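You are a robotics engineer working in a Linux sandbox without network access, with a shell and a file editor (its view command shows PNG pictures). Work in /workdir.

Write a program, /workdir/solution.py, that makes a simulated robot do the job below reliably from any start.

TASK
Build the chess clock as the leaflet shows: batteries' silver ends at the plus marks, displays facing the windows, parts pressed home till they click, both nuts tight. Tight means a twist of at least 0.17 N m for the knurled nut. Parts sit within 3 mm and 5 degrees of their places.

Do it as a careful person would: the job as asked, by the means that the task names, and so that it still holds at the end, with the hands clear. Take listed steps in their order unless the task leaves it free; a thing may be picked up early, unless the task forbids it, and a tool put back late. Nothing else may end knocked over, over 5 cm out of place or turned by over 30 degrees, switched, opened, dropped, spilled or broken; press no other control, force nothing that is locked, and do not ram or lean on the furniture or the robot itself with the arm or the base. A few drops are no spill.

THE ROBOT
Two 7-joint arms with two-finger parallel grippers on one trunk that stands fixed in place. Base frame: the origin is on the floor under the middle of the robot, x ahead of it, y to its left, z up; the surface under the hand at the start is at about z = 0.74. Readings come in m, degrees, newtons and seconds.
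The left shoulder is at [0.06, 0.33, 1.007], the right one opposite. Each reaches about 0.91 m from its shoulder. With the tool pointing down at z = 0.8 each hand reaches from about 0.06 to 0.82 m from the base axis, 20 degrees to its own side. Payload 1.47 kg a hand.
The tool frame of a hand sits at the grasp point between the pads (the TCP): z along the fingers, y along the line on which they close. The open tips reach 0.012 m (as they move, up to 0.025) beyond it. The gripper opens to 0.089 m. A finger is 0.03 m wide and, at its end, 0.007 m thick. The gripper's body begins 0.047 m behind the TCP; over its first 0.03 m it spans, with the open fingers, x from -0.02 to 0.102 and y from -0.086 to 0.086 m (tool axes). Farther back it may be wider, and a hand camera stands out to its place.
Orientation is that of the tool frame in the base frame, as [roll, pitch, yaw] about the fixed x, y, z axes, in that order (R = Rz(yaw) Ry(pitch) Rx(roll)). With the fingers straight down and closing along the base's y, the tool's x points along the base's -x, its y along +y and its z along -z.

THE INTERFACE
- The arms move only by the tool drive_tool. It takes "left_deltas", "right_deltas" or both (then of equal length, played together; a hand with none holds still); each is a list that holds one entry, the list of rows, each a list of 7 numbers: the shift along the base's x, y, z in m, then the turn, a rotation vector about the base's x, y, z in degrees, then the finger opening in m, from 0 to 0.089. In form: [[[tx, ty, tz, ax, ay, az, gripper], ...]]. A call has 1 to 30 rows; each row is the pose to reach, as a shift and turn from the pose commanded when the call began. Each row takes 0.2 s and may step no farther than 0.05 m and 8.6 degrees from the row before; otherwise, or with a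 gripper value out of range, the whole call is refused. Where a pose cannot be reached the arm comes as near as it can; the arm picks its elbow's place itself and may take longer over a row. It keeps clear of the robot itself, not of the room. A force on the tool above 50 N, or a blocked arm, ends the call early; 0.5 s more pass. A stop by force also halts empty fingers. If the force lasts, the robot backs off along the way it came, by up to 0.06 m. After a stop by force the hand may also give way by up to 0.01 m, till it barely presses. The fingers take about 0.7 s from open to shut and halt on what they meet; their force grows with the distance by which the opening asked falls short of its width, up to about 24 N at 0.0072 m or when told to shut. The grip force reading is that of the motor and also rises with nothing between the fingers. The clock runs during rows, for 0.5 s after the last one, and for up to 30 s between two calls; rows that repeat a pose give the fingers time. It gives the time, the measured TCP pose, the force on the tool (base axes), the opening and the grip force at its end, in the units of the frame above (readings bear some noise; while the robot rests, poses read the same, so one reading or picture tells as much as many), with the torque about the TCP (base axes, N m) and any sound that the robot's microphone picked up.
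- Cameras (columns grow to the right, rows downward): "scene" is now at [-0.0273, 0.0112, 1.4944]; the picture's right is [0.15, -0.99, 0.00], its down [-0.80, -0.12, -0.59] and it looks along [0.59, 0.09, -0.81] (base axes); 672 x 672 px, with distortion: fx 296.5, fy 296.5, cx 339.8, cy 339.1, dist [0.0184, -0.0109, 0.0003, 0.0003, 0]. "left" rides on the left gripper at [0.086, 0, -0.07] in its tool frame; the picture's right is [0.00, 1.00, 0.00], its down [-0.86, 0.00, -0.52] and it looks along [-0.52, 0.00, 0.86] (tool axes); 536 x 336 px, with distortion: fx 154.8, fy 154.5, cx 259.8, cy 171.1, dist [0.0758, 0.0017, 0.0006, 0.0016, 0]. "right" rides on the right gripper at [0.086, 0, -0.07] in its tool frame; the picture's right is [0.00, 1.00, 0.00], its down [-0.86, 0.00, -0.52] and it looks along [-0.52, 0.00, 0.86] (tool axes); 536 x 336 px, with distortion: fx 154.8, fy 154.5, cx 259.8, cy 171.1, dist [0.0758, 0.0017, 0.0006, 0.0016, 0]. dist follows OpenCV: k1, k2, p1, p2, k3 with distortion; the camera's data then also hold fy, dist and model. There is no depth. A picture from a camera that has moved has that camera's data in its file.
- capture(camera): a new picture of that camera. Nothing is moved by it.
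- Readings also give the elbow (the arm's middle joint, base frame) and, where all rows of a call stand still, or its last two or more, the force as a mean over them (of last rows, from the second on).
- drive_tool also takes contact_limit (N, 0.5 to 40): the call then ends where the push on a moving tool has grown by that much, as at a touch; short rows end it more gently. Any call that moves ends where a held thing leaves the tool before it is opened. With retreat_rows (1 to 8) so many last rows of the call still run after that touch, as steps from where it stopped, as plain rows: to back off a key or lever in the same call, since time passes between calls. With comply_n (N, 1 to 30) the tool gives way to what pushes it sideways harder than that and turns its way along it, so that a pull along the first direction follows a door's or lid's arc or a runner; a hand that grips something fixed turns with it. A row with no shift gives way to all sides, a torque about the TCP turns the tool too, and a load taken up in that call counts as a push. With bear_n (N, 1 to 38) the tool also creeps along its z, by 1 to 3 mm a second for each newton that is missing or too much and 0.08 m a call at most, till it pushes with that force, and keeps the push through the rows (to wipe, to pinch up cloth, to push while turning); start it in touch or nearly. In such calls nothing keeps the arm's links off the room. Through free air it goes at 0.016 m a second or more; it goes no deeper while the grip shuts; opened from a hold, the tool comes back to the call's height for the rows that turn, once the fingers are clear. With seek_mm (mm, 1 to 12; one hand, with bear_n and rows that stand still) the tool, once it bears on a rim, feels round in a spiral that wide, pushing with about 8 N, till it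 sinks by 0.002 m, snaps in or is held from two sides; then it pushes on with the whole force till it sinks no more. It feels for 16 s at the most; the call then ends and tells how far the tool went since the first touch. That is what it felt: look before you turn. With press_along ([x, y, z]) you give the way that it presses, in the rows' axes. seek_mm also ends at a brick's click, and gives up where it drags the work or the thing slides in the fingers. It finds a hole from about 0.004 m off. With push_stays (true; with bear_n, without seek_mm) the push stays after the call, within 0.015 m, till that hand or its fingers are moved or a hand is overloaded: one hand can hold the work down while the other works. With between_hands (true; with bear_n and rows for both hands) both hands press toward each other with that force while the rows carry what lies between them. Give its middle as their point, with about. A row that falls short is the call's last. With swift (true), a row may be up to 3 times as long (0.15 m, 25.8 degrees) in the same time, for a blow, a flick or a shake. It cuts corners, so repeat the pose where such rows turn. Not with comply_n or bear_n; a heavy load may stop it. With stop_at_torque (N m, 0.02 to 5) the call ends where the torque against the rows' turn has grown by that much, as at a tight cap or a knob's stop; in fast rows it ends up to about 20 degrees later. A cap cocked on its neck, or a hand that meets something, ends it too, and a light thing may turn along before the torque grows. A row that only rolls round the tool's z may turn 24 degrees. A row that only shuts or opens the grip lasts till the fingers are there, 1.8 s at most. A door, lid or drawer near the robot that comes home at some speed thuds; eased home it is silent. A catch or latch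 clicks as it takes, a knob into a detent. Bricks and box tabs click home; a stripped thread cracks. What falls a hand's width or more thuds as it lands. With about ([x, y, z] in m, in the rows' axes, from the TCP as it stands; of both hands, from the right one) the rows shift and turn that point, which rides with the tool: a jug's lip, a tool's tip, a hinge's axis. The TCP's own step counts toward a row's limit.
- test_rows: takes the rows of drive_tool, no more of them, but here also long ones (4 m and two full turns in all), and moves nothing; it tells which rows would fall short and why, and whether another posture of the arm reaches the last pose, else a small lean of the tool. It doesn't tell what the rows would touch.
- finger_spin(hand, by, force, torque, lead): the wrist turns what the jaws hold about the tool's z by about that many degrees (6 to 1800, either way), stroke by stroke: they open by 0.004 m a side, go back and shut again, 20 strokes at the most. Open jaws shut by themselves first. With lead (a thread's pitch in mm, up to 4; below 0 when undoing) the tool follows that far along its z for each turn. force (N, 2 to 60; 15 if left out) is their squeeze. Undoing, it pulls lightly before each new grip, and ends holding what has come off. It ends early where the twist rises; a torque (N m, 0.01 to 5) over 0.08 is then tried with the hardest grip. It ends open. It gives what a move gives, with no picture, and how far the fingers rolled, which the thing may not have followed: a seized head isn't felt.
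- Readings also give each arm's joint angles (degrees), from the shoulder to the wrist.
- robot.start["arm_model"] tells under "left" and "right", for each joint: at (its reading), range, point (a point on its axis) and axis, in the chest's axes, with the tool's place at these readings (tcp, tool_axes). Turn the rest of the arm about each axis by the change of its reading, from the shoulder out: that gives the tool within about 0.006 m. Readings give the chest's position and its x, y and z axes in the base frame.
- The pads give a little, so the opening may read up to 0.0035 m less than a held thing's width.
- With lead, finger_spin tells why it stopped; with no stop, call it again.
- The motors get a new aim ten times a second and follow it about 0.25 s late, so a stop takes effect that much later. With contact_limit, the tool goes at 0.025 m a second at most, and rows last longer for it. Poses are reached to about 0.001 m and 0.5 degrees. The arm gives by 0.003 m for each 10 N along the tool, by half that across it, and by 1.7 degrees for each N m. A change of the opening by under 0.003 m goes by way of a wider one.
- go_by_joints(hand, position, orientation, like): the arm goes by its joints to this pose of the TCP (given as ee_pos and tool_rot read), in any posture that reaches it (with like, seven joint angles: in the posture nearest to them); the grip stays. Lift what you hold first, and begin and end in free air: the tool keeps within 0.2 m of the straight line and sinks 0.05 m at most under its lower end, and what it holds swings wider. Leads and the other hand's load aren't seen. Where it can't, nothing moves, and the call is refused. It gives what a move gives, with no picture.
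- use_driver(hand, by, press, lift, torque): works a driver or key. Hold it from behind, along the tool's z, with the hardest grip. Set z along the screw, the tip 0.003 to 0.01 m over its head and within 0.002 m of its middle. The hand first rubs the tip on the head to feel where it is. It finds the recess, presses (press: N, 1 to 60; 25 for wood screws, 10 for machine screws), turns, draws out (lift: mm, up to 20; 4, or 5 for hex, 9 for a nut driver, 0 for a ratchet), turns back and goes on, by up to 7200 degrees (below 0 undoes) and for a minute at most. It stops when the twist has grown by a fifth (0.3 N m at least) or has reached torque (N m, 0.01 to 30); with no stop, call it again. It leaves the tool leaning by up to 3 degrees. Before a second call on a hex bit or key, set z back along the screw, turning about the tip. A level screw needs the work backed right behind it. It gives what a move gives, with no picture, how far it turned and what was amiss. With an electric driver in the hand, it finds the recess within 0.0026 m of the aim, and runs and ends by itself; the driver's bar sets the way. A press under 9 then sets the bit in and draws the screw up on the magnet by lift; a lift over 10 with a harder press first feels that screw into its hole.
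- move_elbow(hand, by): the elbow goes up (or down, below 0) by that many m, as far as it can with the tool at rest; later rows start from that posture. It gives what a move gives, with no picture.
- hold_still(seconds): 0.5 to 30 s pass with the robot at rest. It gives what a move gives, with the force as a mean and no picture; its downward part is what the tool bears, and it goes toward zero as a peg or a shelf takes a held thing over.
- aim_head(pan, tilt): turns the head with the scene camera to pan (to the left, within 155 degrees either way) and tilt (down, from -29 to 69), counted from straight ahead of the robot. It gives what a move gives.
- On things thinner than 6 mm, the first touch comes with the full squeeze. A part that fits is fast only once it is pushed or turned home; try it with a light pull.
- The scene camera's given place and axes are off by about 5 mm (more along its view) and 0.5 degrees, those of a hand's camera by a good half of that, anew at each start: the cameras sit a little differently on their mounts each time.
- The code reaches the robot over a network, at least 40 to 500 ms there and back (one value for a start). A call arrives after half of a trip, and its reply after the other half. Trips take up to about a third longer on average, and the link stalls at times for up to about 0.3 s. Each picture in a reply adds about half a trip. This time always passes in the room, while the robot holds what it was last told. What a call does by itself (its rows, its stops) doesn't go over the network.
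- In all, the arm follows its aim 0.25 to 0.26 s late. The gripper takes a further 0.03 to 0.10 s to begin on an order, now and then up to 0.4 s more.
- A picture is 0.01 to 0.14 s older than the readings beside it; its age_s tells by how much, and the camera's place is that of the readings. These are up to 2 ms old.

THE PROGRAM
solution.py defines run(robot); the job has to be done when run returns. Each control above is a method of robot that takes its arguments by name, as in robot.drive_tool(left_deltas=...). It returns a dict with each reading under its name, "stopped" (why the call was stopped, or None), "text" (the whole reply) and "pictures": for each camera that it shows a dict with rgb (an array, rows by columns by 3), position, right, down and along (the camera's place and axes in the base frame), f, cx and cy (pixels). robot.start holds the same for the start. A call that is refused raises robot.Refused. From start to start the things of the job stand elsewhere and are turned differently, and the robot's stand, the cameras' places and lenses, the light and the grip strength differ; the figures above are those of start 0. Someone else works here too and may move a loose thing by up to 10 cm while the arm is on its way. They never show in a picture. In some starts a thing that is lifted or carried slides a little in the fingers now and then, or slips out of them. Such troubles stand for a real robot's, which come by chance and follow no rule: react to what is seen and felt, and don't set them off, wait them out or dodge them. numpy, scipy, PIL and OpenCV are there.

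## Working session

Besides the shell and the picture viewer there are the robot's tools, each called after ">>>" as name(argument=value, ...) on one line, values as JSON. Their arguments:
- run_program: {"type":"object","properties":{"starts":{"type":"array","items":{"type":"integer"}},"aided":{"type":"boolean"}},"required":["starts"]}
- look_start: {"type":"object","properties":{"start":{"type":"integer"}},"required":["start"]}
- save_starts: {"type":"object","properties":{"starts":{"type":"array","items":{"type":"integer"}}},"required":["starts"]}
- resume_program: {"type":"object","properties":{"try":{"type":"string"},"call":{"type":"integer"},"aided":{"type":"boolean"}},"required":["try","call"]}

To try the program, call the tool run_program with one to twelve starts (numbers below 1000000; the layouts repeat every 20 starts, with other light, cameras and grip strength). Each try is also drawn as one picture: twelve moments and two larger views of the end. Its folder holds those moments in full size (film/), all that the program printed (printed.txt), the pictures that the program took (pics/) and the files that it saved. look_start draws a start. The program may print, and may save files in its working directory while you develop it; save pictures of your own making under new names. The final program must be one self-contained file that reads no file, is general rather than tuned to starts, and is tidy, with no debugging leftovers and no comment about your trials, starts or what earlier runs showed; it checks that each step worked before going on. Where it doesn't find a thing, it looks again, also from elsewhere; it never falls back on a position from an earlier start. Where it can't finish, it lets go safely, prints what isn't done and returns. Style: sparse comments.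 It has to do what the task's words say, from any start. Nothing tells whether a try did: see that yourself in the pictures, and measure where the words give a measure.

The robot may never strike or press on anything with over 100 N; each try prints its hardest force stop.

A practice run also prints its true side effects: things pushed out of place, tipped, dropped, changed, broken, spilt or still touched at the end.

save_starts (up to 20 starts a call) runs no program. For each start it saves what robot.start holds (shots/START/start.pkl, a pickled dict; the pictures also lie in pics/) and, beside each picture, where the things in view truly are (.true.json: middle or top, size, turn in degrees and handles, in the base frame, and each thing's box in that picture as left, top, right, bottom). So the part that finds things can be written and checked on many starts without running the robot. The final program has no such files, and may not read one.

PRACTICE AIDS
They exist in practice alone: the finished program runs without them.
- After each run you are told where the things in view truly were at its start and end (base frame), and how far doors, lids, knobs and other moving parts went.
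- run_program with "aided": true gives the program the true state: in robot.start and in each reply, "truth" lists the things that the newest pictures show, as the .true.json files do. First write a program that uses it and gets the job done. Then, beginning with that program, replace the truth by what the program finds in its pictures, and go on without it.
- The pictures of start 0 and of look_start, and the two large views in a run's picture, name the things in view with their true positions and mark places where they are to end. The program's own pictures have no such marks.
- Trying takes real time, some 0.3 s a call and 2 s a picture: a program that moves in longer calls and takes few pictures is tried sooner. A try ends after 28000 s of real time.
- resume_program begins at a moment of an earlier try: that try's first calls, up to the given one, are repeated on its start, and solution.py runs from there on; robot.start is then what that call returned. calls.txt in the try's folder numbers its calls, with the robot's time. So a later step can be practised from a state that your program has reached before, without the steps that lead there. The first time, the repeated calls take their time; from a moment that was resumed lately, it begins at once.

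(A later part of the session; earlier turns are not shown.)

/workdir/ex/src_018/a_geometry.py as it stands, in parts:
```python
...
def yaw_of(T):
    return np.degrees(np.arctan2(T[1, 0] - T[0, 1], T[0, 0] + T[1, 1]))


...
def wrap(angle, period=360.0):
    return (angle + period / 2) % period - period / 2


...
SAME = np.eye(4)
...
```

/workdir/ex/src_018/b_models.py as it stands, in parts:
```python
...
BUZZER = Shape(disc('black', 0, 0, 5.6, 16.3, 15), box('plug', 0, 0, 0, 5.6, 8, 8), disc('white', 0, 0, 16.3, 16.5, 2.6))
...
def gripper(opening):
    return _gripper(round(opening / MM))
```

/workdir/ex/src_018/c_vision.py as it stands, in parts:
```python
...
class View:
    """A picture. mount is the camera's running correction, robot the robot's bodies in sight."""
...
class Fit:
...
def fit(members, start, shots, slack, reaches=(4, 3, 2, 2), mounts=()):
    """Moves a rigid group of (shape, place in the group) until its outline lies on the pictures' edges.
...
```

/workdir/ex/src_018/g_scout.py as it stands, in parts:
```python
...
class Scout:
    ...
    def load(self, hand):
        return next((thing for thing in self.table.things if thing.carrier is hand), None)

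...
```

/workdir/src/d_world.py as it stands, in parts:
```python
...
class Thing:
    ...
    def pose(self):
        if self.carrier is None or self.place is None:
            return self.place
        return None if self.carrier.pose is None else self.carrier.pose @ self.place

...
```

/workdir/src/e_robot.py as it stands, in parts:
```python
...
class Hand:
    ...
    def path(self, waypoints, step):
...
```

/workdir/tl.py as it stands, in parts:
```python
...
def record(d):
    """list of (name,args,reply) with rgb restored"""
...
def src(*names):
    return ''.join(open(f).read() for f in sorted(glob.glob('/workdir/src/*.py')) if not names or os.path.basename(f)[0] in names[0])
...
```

```bash
cd /workdir; cat src/a_geometry.py src/c_vision.py
```

```text
"""Builds the chess clock kit: finds each part with the cameras, fits it and checks the fit."""
from contextlib import suppress
from dataclasses import dataclass
from functools import lru_cache
from itertools import product
from operator import itemgetter

import cv2
import numpy as np
from scipy import ndimage
from scipy.spatial.transform import Rotation

MM = 1e-3
UP = np.array([0.0, 0.0, 1.0])


class Trouble(Exception):
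    """A step did not work out, and may be tried again."""


class Defeat(Exception):
    """A step cannot be done."""


# ---------------------------------------------------------------- poses (4 x 4 matrices)

def pose(at=(0, 0, 0), yaw=0.0, pitch=0.0, roll=0.0):
    T = np.eye(4)
    T[:3, :3] = Rotation.from_euler('xyz', [roll, pitch, yaw], degrees=True).as_matrix()
    T[:3, 3] = at
    return T


def shift(x=0.0, y=0.0, z=0.0):
    T = np.eye(4)
    T[:3, 3] = x, y, z
    return T


def twist(v):
    T = shift(*v[:3])
    T[:3, :3] = Rotation.from_rotvec(v[3:]).as_matrix()
    return T


def turned(T, rotvec, about=None):
    about = T[:3, 3] if about is None else about
    return twist([*about, *rotvec]) @ shift(*-about) @ T


def carry(T, points):
    return np.asarray(points) @ T[:3, :3].T + T[:3, 3]


def rotvec_of(T):
    return Rotation.from_matrix(T[:3, :3]).as_rotvec()


def yaw_of(T):
    return np.degrees(np.arctan2(T[1, 0] - T[0, 1], T[0, 0] + T[1, 1]))


def tilt_of(T):
    return np.degrees(np.arccos(np.clip(T[2, 2], -1, 1)))


def lattice(*ticks):
    return np.stack(np.meshgrid(*ticks, indexing='ij'), -1).reshape(-1, len(ticks))


def wrap(angle, period=360.0):
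    return (angle + period / 2) % period - period / 2


def norm(v):
    return np.linalg.norm(v, axis=-1)


def unit(v):
    return v / (norm(v)[..., None] + 1e-12)


inv = np.linalg.inv
first = itemgetter(0)
SAME = np.eye(4)
DOWN = pose(pitch=180)


# ---------------------------------------------------------------- solid models

COLOURS = dict(table=(150, 150, 150), green=(39, 80, 58), black=(42, 41, 42), white=(220, 220, 212),
               steel=(128, 123, 112), blue=(42, 61, 114), wood=(205, 165, 108), rack=(175, 122, 72),
               brass=(120, 87, 24), red=(180, 51, 42), yellow=(225, 190, 45), lcd=(112, 113, 90),
               hole=(10, 10, 10), groove=(12, 32, 20), ivory=(220, 220, 208), plug=(95, 94, 98))
MATERIALS = list(COLOURS)
RGB = np.array(list(COLOURS.values()), float)
FACE_UP = np.array(list({**COLOURS, 'lcd': (165, 176, 153)}.values()), float)


def box(material, x, y, low, high, size_x, size_y):
    return material, -1, (x, y, (low + high) / 2), (size_x, size_y, high - low)


def disc(material, x, y, low, high, diameter):
    return material, 2, (x, y, (low + high) / 2), (diameter, diameter, high - low)


def rod(material, begin, end, z, diameter):
    return material, 0, ((begin + end) / 2, 0, z), (end - begin, diameter, diameter)


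class Shape:
    """A union of boxes and cylinders, given in mm."""

    def __init__(self, *solids):
        self.material = [MATERIALS.index(s[0]) for s in solids]
        self.axis = [s[1] for s in solids]
        self.centre = np.array([s[2] for s in solids]) * MM
        self.half = np.array([s[3] for s in solids]) * MM / 2
        self.low = (self.centre - self.half).min(0)
        self.high = (self.centre + self.half).max(0)
        self.middle = (self.low + self.high) / 2
        self.radius = norm(self.high - self.low) / 2
        self.corners = np.array(list(product(*zip(self.low, self.high))))
        self.step = float(np.clip(self.radius / 30, 0.6 * MM, 2 * MM))
        edges = [e for i in range(len(solids)) for e in self._edges(i)]
        self.points, self.tangents = (np.concatenate(e) for e in zip(*edges))

    def _line(self, i, axis, through):
        n = int(2 * self.half[i, axis] / self.step)
        u = np.tile(np.roll([0.0, *through], axis), (n, 1))
        u[:, axis] = np.linspace(-1, 1, n + 2)[1:-1]
        return self.centre[i] + self.half[i] * u, np.tile(np.eye(3)[axis], (n, 1))

    def _edges(self, i):
        axis = self.axis[i]
        if axis < 0:
            return [self._line(i, a, through) for a in range(3) for through in product((-1, 1), repeat=2)]
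        n = max(12, int(2 * np.pi * self.half[i, 1] / self.step))
        t = np.arange(n) * 2 * np.pi / n
        along = np.roll(np.stack([0 * t, -np.sin(t), np.cos(t)], 1), axis, 1)
        rims = [np.roll(np.stack([0 * t + end, np.cos(t), np.sin(t)], 1), axis, 1) for end in (-1, 1)]
        return [(self.centre[i] + self.half[i] * rim, along) for rim in rims]

    def outline(self, eye):
        """Points and directions of all edges, with the flanks of cylinders as seen from eye."""
        edges = [(self.points, self.tangents)]
        for i, axis in enumerate(self.axis):
            a, b = np.roll(eye - self.centre[i], -axis)[1:]
            if axis >= 0 and np.hypot(a, b) > self.half[i, 1]:
                for side in (-1, 1):
                    t = np.arctan2(b, a) + side * np.arccos(self.half[i, 1] / np.hypot(a, b))
                    edges.append(self._line(i, axis, (np.cos(t), np.sin(t))))
        return [np.concatenate(e) for e in zip(*edges)]

    def cast(self, eye, rays):
        """For each ray, how far along it the shape is met, and the material there."""
        def slab(low, high, d):
            a, b = (low - eye)[:, None] / d, (high - eye)[:, None] / d
            return np.minimum(a, b).max(0), np.maximum(a, b).min(0)

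        depth, material = np.full(len(rays), np.inf), np.zeros(len(rays), int)
        d = np.where(np.abs(rays) < 1e-12, 1e-12, rays).T
        enter, leave = slab(self.low, self.high, d)
        near = np.nonzero((enter <= leave) & (leave > 0))[0]
        d = d[:, near]
        for m, axis, centre, half in zip(self.material if len(near) else (), self.axis, self.centre, self.half):
            enter, leave = slab(centre - half, centre + half, d)
            if axis >= 0:
                across, offset = np.delete(d, axis, 0), np.delete(eye - centre, axis)
                a, b = (across ** 2).sum(0), offset @ across
                root = np.sqrt(np.maximum(b * b - a * (offset @ offset - half[1] ** 2), 0))
                enter, leave = np.maximum(enter, (-b - root) / a), np.minimum(leave, (-b + root) / a)
            hit = (enter < leave) & (enter > 0) & (enter < depth[near])
            depth[near[hit]], material[near[hit]] = enter[hit], m
        return depth, material

    def distance(self, points):
        """The least distance from the points to the solids' bounding boxes; below 0 inside."""
        points = points[((points > self.low - 0.02) & (points < self.high + 0.02)).all(1)]
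        q = np.abs(points[:, None] - self.centre) - self.half
        return (norm(np.maximum(q, 0)) + np.minimum(q.max(2), 0)).min(initial=0.02)


def centred(shape, T, at):
    return shift(*at - carry(T, shape.middle)) @ T


def grounded(shape, T, z):
    return shift(z=z - carry(T, shape.points)[:, 2].min()) @ T


def apart(shape, A, B):
    """How far the shape's corners move between two poses."""
    return norm(carry(A, shape.corners) - carry(B, shape.corners)).max()


def cast(bodies, eye, rays):
    """Like Shape.cast for a list of (shape, pose); also gives the index of the body met."""
    depth, material, body = np.full(len(rays), np.inf), np.zeros(len(rays), int), np.full(len(rays), -1)
    for i, (shape, T) in enumerate(bodies):
        d, m = shape.cast(carry(inv(T), eye), rays @ T[:3, :3])
        nearer = d < depth
        depth[nearer], material[nearer], body[nearer] = d[nearer], m[nearer], i
    return depth, material, body


# ---------------------------------------------------------------- pictures

GREY, BLACK, GREEN, BLUE, RED, WARM, WHITE, HIDDEN = range(8)
HUE = np.array([dict(green=GREEN, groove=GREEN, black=BLACK, hole=BLACK, white=WHITE, ivory=WHITE, blue=BLUE,
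                     red=RED, wood=WARM, rack=WARM, brass=WARM, yellow=WARM).get(m, GREY) for m in MATERIALS])


class View:
    """A picture. mount is the camera's running correction, robot the robot's bodies in sight."""

    def __init__(self, picture, mount, robot):
        self.image = picture['rgb'].astype(np.float32)
        self.lens = np.array([[picture['f'], 0, picture['cx']],
                              [0, picture.get('fy', picture['f']), picture['cy']], [0, 0, 1]])
        self.distortion = np.array(picture.get('dist', np.zeros(5)), float)
        self.given = shift(*picture['position'])
        axes = np.stack([picture['right'], picture['down'], picture['along']], 1)
        self.given[:3, :3] = Rotation.from_matrix(axes).as_matrix()
        self.mount, self.robot = mount, robot
        self.grey = commonest_grey(self.image[:len(self.image) * 2 // 3:3, ::3].reshape(-1, 3), np.full(3, 150.0))

    @property
    def camera(self):
        return self.given @ twist(self.mount)

    @property
    def eye(self):
        return self.camera[:3, 3]

    def pixels(self, points):
        q = carry(inv(self.camera), points)
        x, y = (q[..., i] / np.maximum(q[..., 2], 1e-3) for i in (0, 1))
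        k1, k2, p1, p2, _ = self.distortion
        r2 = np.minimum(x * x + y * y, 4)
        k = 1 + k1 * r2 + k2 * r2 * r2
        bent = np.stack([x * k + 2 * p1 * x * y + p2 * (r2 + 2 * x * x),
                         y * k + p1 * (r2 + 2 * y * y) + 2 * p2 * x * y], -1)
        return np.clip(bent * self.lens.diagonal()[:2] + self.lens[:2, 2], -1e4, 1e4)

    def inside(self, uv, margin=2):
        return ((uv > margin) & (uv < np.array(self.image.shape[1::-1]) - 1 - margin)).all(-1)

    def colours(self, uv):
        rows = np.array_split(uv.astype(np.float32).reshape(1, -1, 2), uv.size // 60000 + 1, 1)
        rgb = [cv2.remap(self.image, row, None, cv2.INTER_CUBIC, borderMode=cv2.BORDER_REPLICATE) for row in rows]
        return np.hstack(rgb).reshape(*uv.shape[:-1], 3)

    def sees(self, points, bodies=()):
        free = cast([*bodies, *self.robot], self.eye, points - self.eye)[0] > 0.997
        return free & self.inside(self.pixels(points))

    def brightness(self, points, bodies):
        """The mean brightness of those points that are in sight, relative to the table's."""
        points = points[self.sees(points, bodies)]
        return (self.colours(self.pixels(points)) / self.grey).mean() if len(points) else np.nan


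def commonest_grey(rgb, guess):
    ratio = rgb / guess
    rgb = rgb[(ratio.min(1) > 0.72 * ratio.max(1)) & (ratio.min(1) > 0.5)]
    if len(rgb) < 50:
        return guess
    grey = np.median(rgb, 0)
    for _ in range(3):
        away = norm(rgb - grey)
        grey = rgb[away <= np.median(away)].mean(0)
    return grey


def hues(rgb):
    """Names colours that are given relative to the table's."""
    r, g, b = np.moveaxis(rgb, -1, 0)
    tests = [(g - r > 0.2 * g + 0.02) & (g > b), (b - r > 0.25 * b + 0.06) & (b > g), r - g > 0.4 * r + 0.08,
             r - b > 0.22 * r + 0.09, rgb.max(-1) < 0.56, rgb.min(-1) > 1.2]
    return np.select(tests, [GREEN, BLUE, RED, WARM, BLACK, WHITE], GREY)


def tone(rgb):
    """A colour with most of its brightness taken out."""
    level = np.log(np.abs(rgb) + 8)
    return level - 0.8 * level.mean(-1, keepdims=True)


class Plan:
    """A square of a level plane as one view shows it, with known bodies blanked out."""

    def __init__(self, view, centre, radius, cell, known=()):
        self.view, self.cell = view, cell
        ticks = np.arange(-int(radius / cell), int(radius / cell) + 1) * cell
        self.grid = centre + np.stack(np.meshgrid(ticks, ticks, [0.0], indexing='ij'), -1)[:, :, 0]
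        uv = view.pixels(self.grid)
        shown = view.inside(uv) & (self.render(view.robot) == 0)
        rgb = view.colours(uv)
        self.rgb = rgb / commonest_grey(rgb[shown & (norm(self.grid - centre) < 0.2)], view.grey)
        self.known = self.render(known) > 0
        self.every_hue = np.where(shown, hues(self.rgb), HIDDEN)
        self.hue = np.where(self.known, HIDDEN, self.every_hue)

    def render(self, bodies):
        eye = self.view.eye
        return cast(bodies, eye, self.grid.reshape(-1, 3) - eye)[1].reshape(self.grid.shape[:2])

    def prefers(self, these, those):
        """From 1 to -1: whether the colours suit these or those bodies, where they differ."""
        a, b = self.render(these), self.render(those)
        differ = (a != b) & (self.hue != HIDDEN)
        seen, a, b = (tone(c[differ]) for c in (self.rgb * RGB[0], RGB[a], RGB[b]))
        return ((norm(seen - b) - norm(seen - a)) / norm(a - b)).sum() / (differ.sum() + 3)

    def match(self, bodies, key):
        """How well the bodies suit the picture when shifted; gives the best score and shift."""
        eye, origin, size = self.view.eye, self.grid[0, 0], len(self.grid)
        rays = np.concatenate([carry(T, s.corners) for s, T in bodies]) - eye
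        if rays[:, 2].max() > -0.01:
            return -1.0, np.zeros(3)
        cells = (eye + rays * (origin[2] - eye[2]) / rays[:, 2:] - origin)[:, :2] / self.cell
        low, high = np.floor(cells.min(0)).astype(int) - 4, np.ceil(cells.max(0)).astype(int) + 5
        if (high - low).max() > size:
            return -1.0, np.zeros(3)
        cells = np.stack(np.mgrid[low[0]:high[0], low[1]:high[1], :1], -1)[:, :, 0]
        depth, material, _ = cast(bodies, eye, origin + cells.reshape(-1, 3) * self.cell - eye)
        solid = np.isfinite(depth).reshape(cells.shape[:2])
        hue = HUE[material].reshape(solid.shape)
        rim = cv2.dilate(solid.astype(np.uint8), np.ones((7, 7), np.uint8)).astype(bool) & (hue == GREY)
        area = max((hue != GREY).sum(), 1)
        templates = {h: (hue == h) / area for h in {key, *np.unique(hue)} - {GREY}}
        templates[key] -= 0.7 * rim / max(rim.sum(), 1)
        templates[HIDDEN] = 0.4 * (hue != GREY) / area
        total = sum(cv2.matchTemplate((self.hue == h).astype(np.float32), t.astype(np.float32), cv2.TM_CCORR)
                    for h, t in templates.items())
        best = np.unravel_index(total.argmax(), total.shape)
        return float(total[best]), np.append(best - low, 0) * self.cell

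    def blobs(self, key):
        """The middle, area and colour of each patch of that hue that no known body explains."""
        label = cv2.connectedComponents((self.every_hue == key).astype(np.uint8))[1]
        masks = (label == i for i in np.nonzero(np.bincount(label.ravel()) >= 4)[0] if i)
        return [(self.grid[m].mean(0), m.sum() * self.cell ** 2, np.median(self.rgb[m], 0))
                for m in masks if self.known[m].mean() < 0.4]


# ---------------------------------------------------------------- fitting models to edges

def find_edges(view, bodies, others, reach):
    """Pairs the bodies' visible outline with picture edges up to reach pixels away.

    Any change of colour will do where the background is unknown (others is None) or a white part may be shaded.
    """
    eye, scene = view.eye, [*bodies, *(others or ()), *view.robot]
    outlines = [(*s.outline(carry(inv(T), eye)), T) for s, T in bodies]
    points = np.concatenate([carry(T, p) for p, _, T in outlines])
    tangents = np.concatenate([t @ T[:3, :3].T for _, t, T in outlines])
    keep = view.inside(view.pixels(points), reach + 2)
    keep[keep] = cast(scene, eye, points[keep] - eye)[0] > 0.997
    points, tangents = points[keep], tangents[keep]

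    uv = view.pixels(points)
    slope = np.stack([view.pixels(points + e * 1e-5) - uv for e in np.eye(3)], 2) / 1e-5
    along = np.einsum('nij,nj->ni', slope, tangents)
    normal = unit(along[:, ::-1] * (-1, 1))
    gradient = np.einsum('ni,nij->nj', normal, slope)
    pixel = gradient / (norm(gradient)[:, None] ** 2 + 1e-9)
    flanks = np.concatenate([points + k * pixel - eye for k in (-1.5, -0.15, 0.15, 1.5)])
    _, material, body = (a.reshape(4, -1) for a in cast(scene, eye, flanks))
    contrast = RGB[material[2]] - RGB[material[1]]
    keep = ((material[0] == material[1]) & (material[2] == material[3]) & (norm(contrast) > 1)
            & (norm(along) > 0.3 * norm(gradient)))
    if not keep.any():
        return np.zeros((0, 3)), np.zeros((0, 3)), np.zeros(0), np.zeros(0)

    steps = np.arange(-reach - 1, reach + 1.1, 0.5)
    profile = view.colours(uv[keep, None] + steps[:, None] * normal[keep, None]) * (150 / view.grey)
    change = profile[:, 2:] - profile[:, :-2]
    vague = np.isin(material[1:3, keep], [MATERIALS.index('ivory')] + [0] * (others is None)).any(0)
    rise = np.where(vague[:, None], norm(change) - 2, np.einsum('nsc,nc->ns', change, unit(contrast[keep])))
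    before, here, after = rise[:, :-2], rise[:, 1:-1], rise[:, 2:]
    peaks = np.where((here >= before) & (here >= after), here, 0)
    best = np.arange(len(rise)), (peaks * (1 - 0.3 * np.abs(steps[2:-2]) / reach)).argmax(1)
    bend = np.minimum(before[best] - 2 * here[best] + after[best], -1e-6)
    offset = steps[2:-2][best[1]] + np.clip(0.25 * (before[best] - after[best]) / bend, -0.25, 0.25)
    return points[keep], gradient[keep], offset, np.clip((peaks[best] - 3) / 12, 0, 1)


@dataclass
class Fit:
    pose: np.ndarray
    support: float      # the share of the outline that lies on an edge
    count: int

    def weight(self):
        return self.support * np.sqrt(self.count)


def fit(members, start, shots, slack, reaches=(4, 3, 2, 2), mounts=()):
    """Moves a rigid group of (shape, place in the group) until its outline lies on the pictures' edges.

    A shot is (view, frame, other bodies); the pose is relative to the frame. slack is the expected
    error along and about the frame's axes, in m and degrees. Camera mounts listed are corrected too.
    """
    T, moved = start, np.zeros(6)
    middle = np.mean([carry(place, s.middle) for s, place in members], 0)
    scale = np.array([*slack[:3], *np.radians(slack[3:]), *[0.004, 0.004, 0.004, 0.007, 0.007, 0.007] * len(mounts)])
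    for reach in reaches:
        rows, offsets, weights = [], [], []
        for view, frame, others in shots:
            bodies = [(s, frame @ T @ place) for s, place in members]
            points, gradient, offset, weight = find_edges(view, bodies, others, reach)
            lever = np.cross(points - carry(frame @ T, middle), gradient)
            row = [gradient @ frame[:3, :3], lever @ frame[:3, :3]]
            for mount in mounts:
                axes = -view.camera[:3, :3] * (mount is view.mount)
                row += [gradient @ axes, np.cross(points - view.eye, gradient) @ axes]
            rows.append(np.hstack(row) * scale)
            offsets.append(offset)
            weights.append(weight)
        J, offset, weight = np.concatenate(rows), np.concatenate(offsets), np.concatenate(weights)
        trust = 0.5 * weight / (1 + (offset / max(0.5, reach - 2)) ** 2)
        state = np.concatenate([moved, *mounts]) / np.maximum(scale, 1e-9)
        covariance = inv(J.T @ (J * trust[:, None]) + np.eye(len(scale)))
        change = covariance @ (J.T @ (trust * offset) - state) * scale
        moved += change[:6]
        T = shift(*change[:3]) @ turned(T, change[3:6], carry(T, middle))
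        for i, mount in enumerate(mounts, 1):
            mount += change[6 * i:6 * i + 6]
    return Fit(T, ((np.abs(offset) < 0.8) & (weight > 0.15)).sum() / max(len(offset), 1), len(offset))


# ---------------------------------------------------------------- finding a part in any attitude

class Evidence:
    """How much better each material suits the picture around a spot than the known bodies do."""

    def __init__(self, view, centre, radius, cell, known):
        self.eye, self.ahead, self.cell = view.eye, centre - view.eye, cell
        across = unit(np.cross(self.ahead, view.camera[:3, 1]))
        self.axes, self.ticks = np.array([across, unit(np.cross(self.ahead, across))]), np.arange(-radius, radius, cell)
        self.rays = self.ahead + lattice(self.ticks, self.ticks) @ self.axes
        self.depth, behind, _ = cast([*known, *view.robot], self.eye, self.rays)
        uv = view.pixels(self.eye + self.rays)
        seen, expected = tone(view.colours(uv) / view.grey * RGB[0])[:, None], tone(RGB[behind])[:, None]
        self.gain = (norm(seen - expected) - norm(seen - tone(FACE_UP))) / (norm(expected - tone(FACE_UP)) + 0.05)
        self.gain[~view.inside(uv)] = 0

    def around(self, points, shape):
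        """How much of the shape's main colours there is about each point."""
        main = [m for m in shape.material[:2] if MATERIALS[m] not in ('steel', 'plug')]
        gain = np.maximum(self.gain[:, main].max(1), 0).reshape(len(self.ticks), -1)
        rays = points - self.eye
        flat = rays @ self.axes.T * (self.ahead @ self.ahead) / np.maximum(rays @ self.ahead, 1e-6)[:, None]
        return ndimage.map_coordinates(ndimage.gaussian_filter(gain, 2.2), (flat - self.ticks[0]).T / self.cell, order=1)

    def support(self, shape, T):
        depth, material = shape.cast(carry(inv(T), self.eye), self.rays @ T[:3, :3])
        shown = depth < self.depth
        return self.gain[shown, material[shown]].sum() * self.cell ** 2


def climb(score, shape, guesses, slack, keep=2):
    """Improves the best guesses by ever smaller random moves; slack as for fit."""
    random = np.random.default_rng(0)
    scale = np.array([*slack[:3], *np.radians(slack[3:])])
    pool = [(score(T), T) for T in guesses]
    for count, size in ((6 * keep, 1), (3 * keep, 0.5), (2 * keep, 0.3), (keep, 0.15)):
        pool = sorted(pool, key=first, reverse=True)[:count]
        for i, _ in product(range(len(pool)), range(30)):
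            move, T = size * scale * random.normal(size=6) * (random.random(6) < 0.5), pool[i][1]
            T = shift(*move[:3]) @ turned(T, move[3:], carry(T, shape.middle))
            pool[i] = max(pool[i], (score(T), T), key=first)
    return [T for _, T in pool]
```

```bash
cd /workdir; cat ex/t_plug.py; cat ex/t_byaw.py; cat ex/mk.py; cat ex/ed.py; cat ev sl
```

```text
import sys,glob,re,pickle,os;sys.path[:0]=['/workdir','/workdir/ex']
import tl,numpy as np,cv2,shows
exec(tl.src());np.set_printoptions(precision=1,suppress=True,linewidth=200)
D=[]
for d in sorted(glob.glob('keep/02[2-9]/0*_start*')):
    rec=tl.record(d);f=open(d+'/shows.pkl','rb')
    try:
        while True:
            n,vn,tag,given,mount,rob,b,o=pickle.load(f)
            if tag=='plug':D.append((os.path.basename(d),n,list(rec[vn][2]['pictures'].values())[0],given,mount,rob,b[0][1]))
    except EOFError:pass
    S=[];f=open(d+'/shows.pkl','rb')
    try:
        while True:
            n,vn,tag,given,mount,rob,b,o=pickle.load(f)
            if tag=='shown' and b[0][0]=='buzzer':S+=[(n,round(wrap(t['yaw']-yaw_of(b[0][1]),90),1)) for t in rec[vn][2].get('truth') or [] if t['name']=='buzzer']
    except EOFError:pass
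    print(d,[(n,float(x)) for n,x in S]);os.system(f"grep ' plug' {d}/log.txt")
pickle.dump(D,open('ex/plug.pkl','wb'));ims=[]
for name,n,p,given,mount,rob,T in D:
    v=View(p,mount,[(gripper(w),U) for w,U in rob]);v.given=given
    im=tl.overlay(globals(),v,[(BUZZER,T)],None,k=3,pad=0).copy();im=cv2.resize(im,(170,170));cv2.putText(im,f'{name[9:]} {n}',(2,14),0,.5,(255,255,0),1);ims.append(im)
tl.save('a',tl.grid(ims[:36],9))
import pickle,glob,re,numpy as np,os
for d in sorted(glob.glob('keep/02[2-9]/0*_start*')):
    log=open(d+'/log.txt').read();m=re.search(r'\[(\d+)\] DONE buzzer board \S+ \S+ \S+ \S+ \S+ (\S+)',log)
    if not m:continue
    n,by=int(m[1]),float(m[2]);f=open(d+'/record.pkl','rb');ys=[];i=0
    try:
        while True:
            name,a,o=pickle.load(f)
            for t in o.get('truth') or []:
                if t['name']=='buzzer' and name=='capture':ys.append((i,(t['yaw']+45)%90-45))
            i+=1
    except EOFError:pass
    b=[(int(x),float(y)) for x,y in re.findall(r'\[(\d+)\] DONE [a-z ]+ board \S+ \S+ \S+ \S+ \S+ (\S+)',log)]
    Y=dict(ys)
    print(os.path.basename(d),'before',[y for i,y in ys if n-8<i<n],'after (buzzer,board)',[(Y.get(i),y) for i,y in b[:6]])
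"""python3 ex/mk.py 'PLANS dict' seed 'where list': dev build + drop hook"""
import sys,os;sys.path[:0]=['/workdir'];import tl
os.system('./build.sh')
ys={s:list(tl.start(s)['left_ee_pos'])+list(tl.start(s)['right_ee_pos']) for s in range(20)}
open('solution.py','a').write(f'\n_YS={ys}\n_PLANS={sys.argv[1]}\n_SEED={sys.argv[2]}\n_WHERE={sys.argv[3]}\n'+open('ex/x_drop.py').read())
def sub(f,a,b):
    p='/workdir/src/'+next(x for x in __import__('os').listdir('/workdir/src') if x.startswith(f+'_'));s=open(p).read()
    assert s.count(a)==1,(f,s.count(a),a[:70]);open(p,'w').write(s.replace(a,b))
def between(f,a,z,b):
    p='/workdir/src/'+next(x for x in __import__('os').listdir('/workdir/src') if x.startswith(f+'_'));s=open(p).read()
    assert s.count(a)==1,(f,s.count(a),a[:70]);i=s.index(a);j=s.index(z,i+1);open(p,'w').write(s[:i]+b+s[j:])
#!/bin/bash
# ev RUN START...: events
r=$1; shift
for s in $*; do echo "== $s"; grep -h "DROP\|TROUBLE\|FOUND\|HANDOVER\|SETDOWN\|Stopped\|DEFEAT\|Error\|RELAY\|taken${M:+\|$M}" keep/$r/${r}_start$s/log.txt | sed 's/  */ /g; s/board .*true/true/; s/\(\.[0-9][0-9][0-9]\)[0-9]*/\1/g; s/true-est/e/; s/\(HANDOVER [a-z ]*\).*/\1/; s/\(taken [0-9.]*\).*/\1/;s/\(PLAN [a-z ]*[0-9.]*\).*RELAY/\1 RELAY/' | cut -c1-110 | awk '{k=$0; sub(/^\[[0-9]*\]/,"",k); if (k!=p && k!=q) print; q=p; p=k}'; done
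#!/bin/bash
# sl RUN START from to [width]: log slice
awk -v a=$3 -v b=$4 '{ if (match($0,/\[[0-9]+\]/)) n=substr($0,RSTART+1,RLENGTH-2)+0; if (n>=a && n<=b) print }' keep/$1/$1_start$2/log.txt | grep -v "${X:-track\|go_by_\|option\|orient}" | sed "s/the [a-z]* tool went since the first touch/went/; s/it sank and bears again, or is held from two sides/sank/; s/drive_ //; s/array//; s/  */ /g" | ./f ${5:-200}
```

```bash
cd /workdir; ls keep/022; for s in $(ls keep/022); do echo $s; grep -E "shown|plug|seek |DONE buzz|SETDOWN buzz|HANDOVER buzz" keep/022/$s/log.txt | head -12 | cut -c1-130; done
```

```text
022_start21
022_start28
022_start37
022_start44
022_start6
022_start9
022_start21
[88]   shown 0.94 189 -0.36 -0.09 0.33 0.04 -0.02 -7.98 true-est [-1.2 -0.4  0.6]
[90]   plug 0.93 72 -1.74 -0.33 0.72 0.01 0.02 -2.59
[92]   plug 0.74 90 0.26 0.43 -0.77 -0.01 -0.03 -5.00
[94]   plug 0.76 86 0.20 0.20 -0.35 0.02 0.00 -1.63
[104] seek -0.58 -0.24 1.89 -0.27 0.04 0.11
[107] DONE buzzer board 485.23 -100.66 739.92 0.00 0.00 -0.14 true-est [-0.3  0.7  0.8]
022_start28
[86]   shown 0.71 176 -0.67 0.69 0.91 -0.04 -0.41 10.09 true-est [ 1.  -0.5  0.8]
[88]   plug 0.91 79 -1.87 0.66 0.10 0.00 0.02 -5.53
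[90]   plug 0.79 111 -1.61 0.24 -0.55 -0.02 -0.05 -4.70
[92]   plug 0.81 83 -1.53 0.87 0.17 -0.02 -0.01 -5.78
[154]   shown 0.55 107 3.14 2.12 -1.11 -0.34 -2.34 59.86 true-est [ 3.  -0.4  1.7]
[157] SETDOWN buzzer [ 0.3664 -0.2021  0.74  ] 92.10012118151842 36.00000310699447
[198]   shown 1.0 2 0.58 -0.26 0.67 -1.84 -0.10 -0.01 true-est [0.4 1.2 2.4]
[201] HANDOVER buzzer -5.841905419469571 [  0.45  -0.02   1.02 231.43  -0.    -0.  ] [  0.45   0.02   1.   306.15 -90.07   2.97]
[206]   shown 0.93 161 -1.46 -0.79 -0.02 1.02 -2.25 0.08 true-est [0.1 0.4 0.2]
[224]   shown 0.79 172 -0.72 0.11 0.60 -0.62 -0.94 90.36 true-est [-0.5  0.1 -0. ]
[226]   plug 0.95 75 0.11 0.13 0.74 0.01 -0.00 0.51
[228]   plug 0.93 90 0.13 -0.71 1.13 -0.03 0.00 -0.44
022_start37
[79]   shown 0.85 177 -0.65 -0.91 0.71 -0.31 -0.33 41.76 true-est [-0.4 -0.9  0.2]
[81]   plug 0.94 62 -1.16 0.73 1.47 0.01 0.01 2.27
[83]   plug 0.9 88 -0.25 0.26 1.14 -0.02 -0.05 3.13
[85]   plug 0.88 82 -0.02 0.02 0.53 0.03 -0.02 4.11
[88] SETDOWN buzzer [ 0.417  -0.2023  0.7399] 0.0 2.604036683101584
[114]   shown 0.93 185 -0.38 -0.63 0.67 -0.03 -0.29 -4.12 true-est [-0.3 -0.8  0.7]
[116]   plug 0.97 76 -0.85 -0.35 1.32 0.00 0.02 2.48
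[118]   plug 0.78 88 0.33 -0.06 0.47 0.01 -0.06 2.58
[120]   plug 0.88 83 0.22 -0.03 0.66 0.03 -0.02 2.57
[130] seek -0.22 -0.11 1.35 -0.33 -0.28 -0.03
[133] DONE buzzer board 585.09 -50.27 739.87 0.00 0.00 -0.26 true-est [-0.2  0.3  0.9]
022_start44
[72]   shown 0.92 176 0.24 -0.50 0.43 -0.11 0.19 35.75 true-est [-0.9  0.4  0.3]
[74]   plug 0.88 65 -1.03 0.94 1.12 0.01 0.01 -0.65
[76]   plug 0.92 89 -0.09 0.40 0.37 -0.00 -0.05 -0.13
[78]   plug 0.81 86 -0.21 0.19 0.63 -0.02 -0.06 0.72
[81] SETDOWN buzzer [ 0.3674 -0.2123  0.7398] 0.0 2.5561819218460604
[106]   shown 0.89 174 -0.15 -0.52 0.74 -0.01 0.01 -0.42 true-est [-0.7  0.5 -0.2]
[108]   plug 0.99 74 -0.65 0.16 0.52 0.00 0.02 -0.89
[110]   plug 0.94 85 -0.09 -0.17 0.55 -0.01 -0.04 -0.68
[112]   plug 0.88 84 -0.07 -0.18 0.16 -0.00 -0.04 -0.54
[120] seek 0.14 0.27 1.43 -0.21 0.01 -0.19
[123] DONE buzzer board 535.47 99.58 739.79 0.00 0.00 -0.13 true-est [-0.5  0.4  1. ]
022_start6
[69]   shown 0.86 193 0.43 -0.85 0.30 0.19 0.04 31.15 true-est [-0.5  0.1 -0. ]
[71]   plug 0.97 69 -0.88 0.54 1.45 -0.00 0.01 4.91
[73]   plug 0.8 81 -0.10 0.12 0.53 0.02 -0.02 5.14
[75]   plug 1.0 95 0.11 0.08 0.43 -0.02 -0.03 5.06
[80] SETDOWN buzzer [ 0.467  -0.1105  0.7403] 8.537736462515939e-07 2.802182751520087
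[104]   shown 0.91 181 -0.23 0.49 0.16 -0.08 -0.21 87.29 true-est [-0.  -0.2  0.7]
[106]   plug 0.99 76 -0.32 0.73 0.46 0.02 0.00 3.23
[108]   plug 0.89 99 -0.40 -0.20 0.10 -0.03 -0.01 16.04
[110]   plug 1.0 82 -0.31 -0.65 0.19 0.00 0.00 16.13
[170]   shown 0.99 145 0.57 0.48 0.50 -5.57 -0.69 14.98 true-est [-0.4 -0.5  0.8]
[173] HANDOVER buzzer -4.841011304032456 [ 0.45 -0.03  1.   52.33 45.   -0.  ] [  0.45   0.02   1.02 321.26 -46.28   6.08]
[177]   shown 1.0 75 -0.30 0.24 0.67 1.27 0.90 75.11 true-est [0.2 0.  0. ]
022_start9
[75]   shown 0.77 166 -0.50 0.65 0.91 -0.01 -0.22 8.59 true-est [ 0.3 -0.3 -0. ]
[77]   plug 1.0 73 -1.15 -0.43 0.49 -0.01 0.02 2.28
[79]   plug 1.0 91 -0.73 -0.40 0.64 -0.01 -0.01 1.66
[81]   plug 1.0 87 -0.44 -0.07 0.20 -0.01 0.00 2.08
[91] seek -0.31 0.54 1.29 0.24 0.16 -0.14
[94] DONE buzzer board 634.86 51.06 739.74 0.00 0.00 -0.10 true-est [ 0.1 -1.1  1. ]
[271] seek 0.45 0.19 -0.30 -0.10 0.78 0.58
```

```bash
cd /workdir; python3 ex/t_byaw.py | cut -c1-260; ./sl 022 6 175 235 170
```

```text
022_start21 before [0.0] after (buzzer,board) [(0.0, -0.14)]
022_start28 before [-2.0] after (buzzer,board) [(-2.0, 0.1)]
022_start37 before [0.0] after (buzzer,board) [(0.0, -0.26)]
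022_start44 before [0.0] after (buzzer,board) [(-1.0, -0.13)]
022_start6 before [9.0] after (buzzer,board) [(9.0, -0.0), (9.0, -0.02)]
022_start9 before [-1.0] after (buzzer,board) [(-1.0, -0.1), (-1.0, 0.08), (-1.0, 0.47)]
[177] shown 1.0 75 -0.30 0.24 0.67 1.27 0.90 75.11 true-est [0.2 0. 0. ]
[183] taken 0.0147 -0.26 -0.18 0.20 0.09 -0.07 0.19 [0.8, -0.1, 0.5]
[187] hold buzzer 1.0 63 [ 0.4 -0.5 0.1] [-0. -0. 0.] true-est [-0.4 0.4 0.2]
[197] shown 0.88 176 0.41 1.33 -0.33 -0.87 -1.80 88.53 true-est [-0.7 -0.4 -0.1]
[199] plug 1.0 75 -0.38 0.54 0.68 0.02 -0.00 2.79
[201] plug 0.92 89 -0.36 -0.27 0.42 -0.03 -0.01 3.78
[203] plug 0.99 83 -0.20 -0.52 -0.02 -0.04 -0.02 3.97
[206] onward True 1.7 False
 [207] l {} F[0.2, -0.4, -0.2] w0.0001 heard: thud | r22: the held thing left the tool; the commanded pose is now the measured one
The buzzer: it has left the fingers.
[207] TROUBLE buzzer it has left the fingers
[207] LOST buzzer [0.5724 0.0584 0.8982]
[219] resolve 0 2.68 1.0 387 0.63 [0.5433 0.05 0.7489] 1 true-est [-0.3 0. -0.9]
[219] resolve 0.1 2.77 0.99 391 0.63 [0.5432 0.0499 0.7485] 0 true-est [-0.2 0.1 -0.5]
[219] resolve 0.1 2.78 0.99 391 0.63 [0.5432 0.0499 0.7485] 0 true-est [-0.2 0.1 -0.5]
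[219] FOUND buzzer [0.5432 0.0499 0.7485] 0 true-est [-0.2 0.1 -0.5]
[219] PLAN buzzer 2.76 ('left', 0.031, ([ 0.54, 0.05, 0.77, 172.56, 0. , 0. ]), '0.00 0.00 32.48 -0.00 -180.00 -0.00') 
[229] between True 0.89 135 -0.19 0.07 -1.35
[230] gripped buzzer 0.0147 [-0.1303 0.2929 0.4427] [0.1, 0.3, 0.2]
[232] hold buzzer 0.91 64 [-0.6 0.1 -0. ] [ 0. 0.01 -0. ] true-est [ 0.1 -0. -0.5]
```

```bash
cd /workdir; ./sl 022 6 236 330 190 | grep -v settled | head -50; python3 - <<'E'
import pickle
f=open('keep/022/022_start6/record.pkl','rb');i=0;out=[]
try:
    while True:
        name,a,o=pickle.load(f)
        for t in o.get('truth') or []:
            if t['name']=='buzzer' and name=='capture' and 215<i<330: out.append((i,t['yaw'],round(t['centre'][2],4)))
        i+=1
except EOFError:pass
print(out)
E
```

```text
[240] shown 0.93 181 -0.62 0.45 0.13 0.09 -0.37 35.64 true-est [-0.3 -0. -0. ]
[242] plug 1.0 62 -0.91 0.38 0.94 0.01 0.01 2.68
[244] plug 0.97 87 0.00 -0.29 0.54 -0.01 -0.03 1.74
[246] plug 0.99 84 0.58 -0.53 0.14 -0.01 -0.04 1.94
[249] onward True 15.5 False
[252] hold buzzer 0.95 63 [-0.7 -0.4 -0. ] [-0. 0.01 -0. ] true-est [-0.2 -0.1 -0.3]
 [254] l seek F[0.4, 0.0, 0.7] w0.0147 went: [0.0, -0.0002, -0.0008] | heard: snap | r3: sank; the commanded pose is now the measured one
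[254] seek 0.46 0.08 0.51 0.15 -0.12 0.07
[257] verify buzzer 0.94 70 0.3
[257] DONE buzzer board 634.90 49.45 740.28 0.00 0.00 -0.00 true-est [0.1 0.6 0.5]
[257] PLAN timer 3.52 ('right', 0.032, ([ 0.53, -0.27, 0.77, 156.5 , 0. , 0. ]), '6.50 0.00 30.99 -0.00 -180.00 -0.00') 
[268] between True 0.8 227 0.14 0.09 0.17
[269] gripped timer 0.0158 [-0.4494 -0.4781 0.1232] [-0.2, -0.7, 0.5]
[271] hold timer 0.6 189 [-0.7 -0. -0.1] [-0. 0.06 -0.02] true-est [ 0.1 -0.7 0.7]
[271] onward True 2.2 False
[273] hold timer 0.71 142 [-1.4 1. -0.1] [0. 0.07 0.01] true-est [-0.1 0.4 0.1]
[274] DROP timer
The timer: it has left the fingers.
[277] TROUBLE timer it has left the fingers
[277] LOST timer [0.6353 0.0358 0.7978]
[291] resolve 0 2.46 0.95 443 0.29 [0.635 0.039 0.7656] 37 true-est [-0. -0. -0.6]
[291] resolve 0 2.47 0.95 447 0.29 [0.635 0.039 0.7656] 37 true-est [-0. -0. -0.6]
[291] resolve 0 2.47 0.95 451 0.29 [0.6351 0.039 0.7656] 37 true-est [-0.1 0. -0.6]
[291] FOUND timer [0.6351 0.039 0.7656] 37 true-est [-0.1 0. -0.6]
[291] PLAN timer 13.7 ('right', np.float64(0.022000000000000006), ([ 0.64, 0.05, 0.79, 236.84, -0. , 0.41]), '-11.95 -0.00 32.23 0.00 142.51 0.00') 
 [299] r {cl: 6} F[0.1, 0.1, 0.7] w0.0219 r3: CONTACT
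[300] between False 0.79 170 -0.21 -0.05 0.16 -0.28 0.00 -0.37
[300] gripped timer 0.0219 [-0.5389 0.55 17.8129] [0.1, 0.1, 0.7]
The timer: the fingers did not close on it.
[301] TROUBLE timer the fingers did not close on it
[316] resolve 0 2.4 0.92 432 0.28 [0.6351 0.0388 0.7654] 38 true-est [-0.1 0.2 -0.4]
[316] resolve 0 2.41 0.93 431 0.29 [0.6351 0.0389 0.7654] 38 true-est [-0.1 0.1 -0.4]
[316] resolve 0 2.42 0.93 425 0.28 [0.6351 0.0389 0.7656] 36 true-est [-0.1 0.1 -0.6]
[316] FOUND timer [0.6351 0.0389 0.7656] 36 true-est [-0.1 0.1 -0.6]
[316] PLAN timer 14.19 ('right', np.float64(0.022000000000000006), ([ 0.63, 0.05, 0.79, 235.93, -0.01, -1.1 ]), '-17.78 -0.00 28.16 -171.00 0.00 -56.19') 
 [325] r {cl: 6} F[-0.8, -0.1, 0.7] w0.0222 r2: CONTACT
[326] between False 0.89 199 0.35 -0.10 0.25 -0.84 -0.03 1.14
[326] gripped timer 0.0222 [-0.9727 0.0749 21.3849] [-0.8, -0.1, 0.7]
The timer: the fingers did not close on it.
[327] TROUBLE timer the fingers did not close on it
[(219, 179.0, 0.748), (223, 179.0, 0.748), (229, 179.0, 0.748), (232, 179.0, 0.768), (238, -65.0, 1.005), (240, -41.0, 1.005), (242, -33.0, 1.005), (244, 0.0, 1.006), (246, -1.0, 1.017), (252, 99.0, 0.839), (257, 99.0, 0.761), (262, 99.0, 0.761), (268, 99.0, 0.761), (271, 99.0, 0.761), (273, 99.0, 0.761), (285, 99.0, 0.761), (288, 99.0, 0.761), (291, 99.0, 0.761), (297, 99.0, 0.761), (300, 99.0, 0.761), (310, 99.0, 0.761), (313, 99.0, 0.761), (316, 99.0, 0.761), (322, 99.0, 0.761), (326, 99.0, 0.761)]
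```

```bash
cd /workdir; export OMP_NUM_THREADS=1; cat > ex/t_plug2.py <<'E'
import sys,pickle;sys.path[:0]=['/workdir','/workdir/ex']
import tl,numpy as np
exec(tl.src());np.set_printoptions(precision=1,suppress=True,linewidth=200)
D=pickle.load(open('ex/plug.pkl','rb'));rng=np.random.default_rng(0)
for i,(name,n,p,given,mount,rob,T) in enumerate(D):
    if i%3==0: print('\n',name,n,end=': ')
    v=View(p,mount,[(gripper(w),U) for w,U in rob]);v.given=given
    o=[]
    for k in range(3):
        y0=rng.uniform(0,90);S=T@pose(rng.normal(0,0.0007,3),y0)
        r=max((fit([(BUZZER,SAME)],pose(yaw=y),[(v,S,None)],np.array([0.002,0.002,0.002,0.3,0.3,20]),(5,4,3,3,2,2)) for y in range(0,90,15)),key=Fit.weight)
        o.append(wrap(yaw_of(r.pose)+y0,90))
    print(np.array(o),round(r.support,2),end=' | ')
E
python3 ex/t_plug2.py
```

```text
 022_start21 90: [-2.5 -2.5 -2.4] 0.93 | [-5.1 -5.1 -5.5] 0.77 | [-1.9 -2.2 -2.5] 0.85 | 
 022_start28 88: [-6.5 -5.6 -4.8] 0.94 | [-4.9 -4.6 -4.5] 0.79 | [-5.8 -3.3 -5.3] 0.81 | 
 022_start28 226: [ 0.1  0.8 -0.1] 0.96 | [ 0.8 -0.6 -0.4] 0.95 | [-0.7  0.2 -0.7] 1.0 | 
 022_start37 81: [3.1 2.9 1.4] 0.95 | [3.4 2.9 3.2] 0.92 | [3.8 3.7 3.6] 0.87 | 
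 022_start37 116: [0.6 1.5 0.7] 0.96 | [3.3 3.4 4. ] 0.78 | [2.6 2.5 2.4] 0.88 | 
 022_start44 74: [-1.  -0.5 -1.9] 0.92 | [-0.5 -0.5  0.2] 0.93 | [0.1 0.  0.4] 0.82 | 
 022_start44 108: [ 1.6  1.4 -0.7] 0.99 | [-0.8 -0.8  0.4] 0.86 | [-0.4 -0.8 -0.4] 0.88 | 
 022_start6 71: [5.  6.  3.6] 0.97 | [4.8 6.  5.6] 0.79 | [5.  5.  4.9] 1.0 | 
 022_start6 106: [3.4 3.4 3.4] 0.97 | [15.7 15.8 16.4] 0.9 | [17.3 16.2 15.7] 0.99 | 
 022_start6 199: [3.7 2.9 2.9] 1.0 | [3.9 3.9 4.2] 0.92 | [3.3 3.5 3.4] 0.99 | 
 022_start6 242: [2.6 3.5 3. ] 1.0 | [1.4 1.5 1.6] 0.97 | [1.8 1.9 1.8] 0.99 | 
 022_start9 77: [1.8 1.9 1.9] 1.0 | [1.4 1.3 1.5] 1.0 | [1.6 1.9 2. ] 1.0 | 
```

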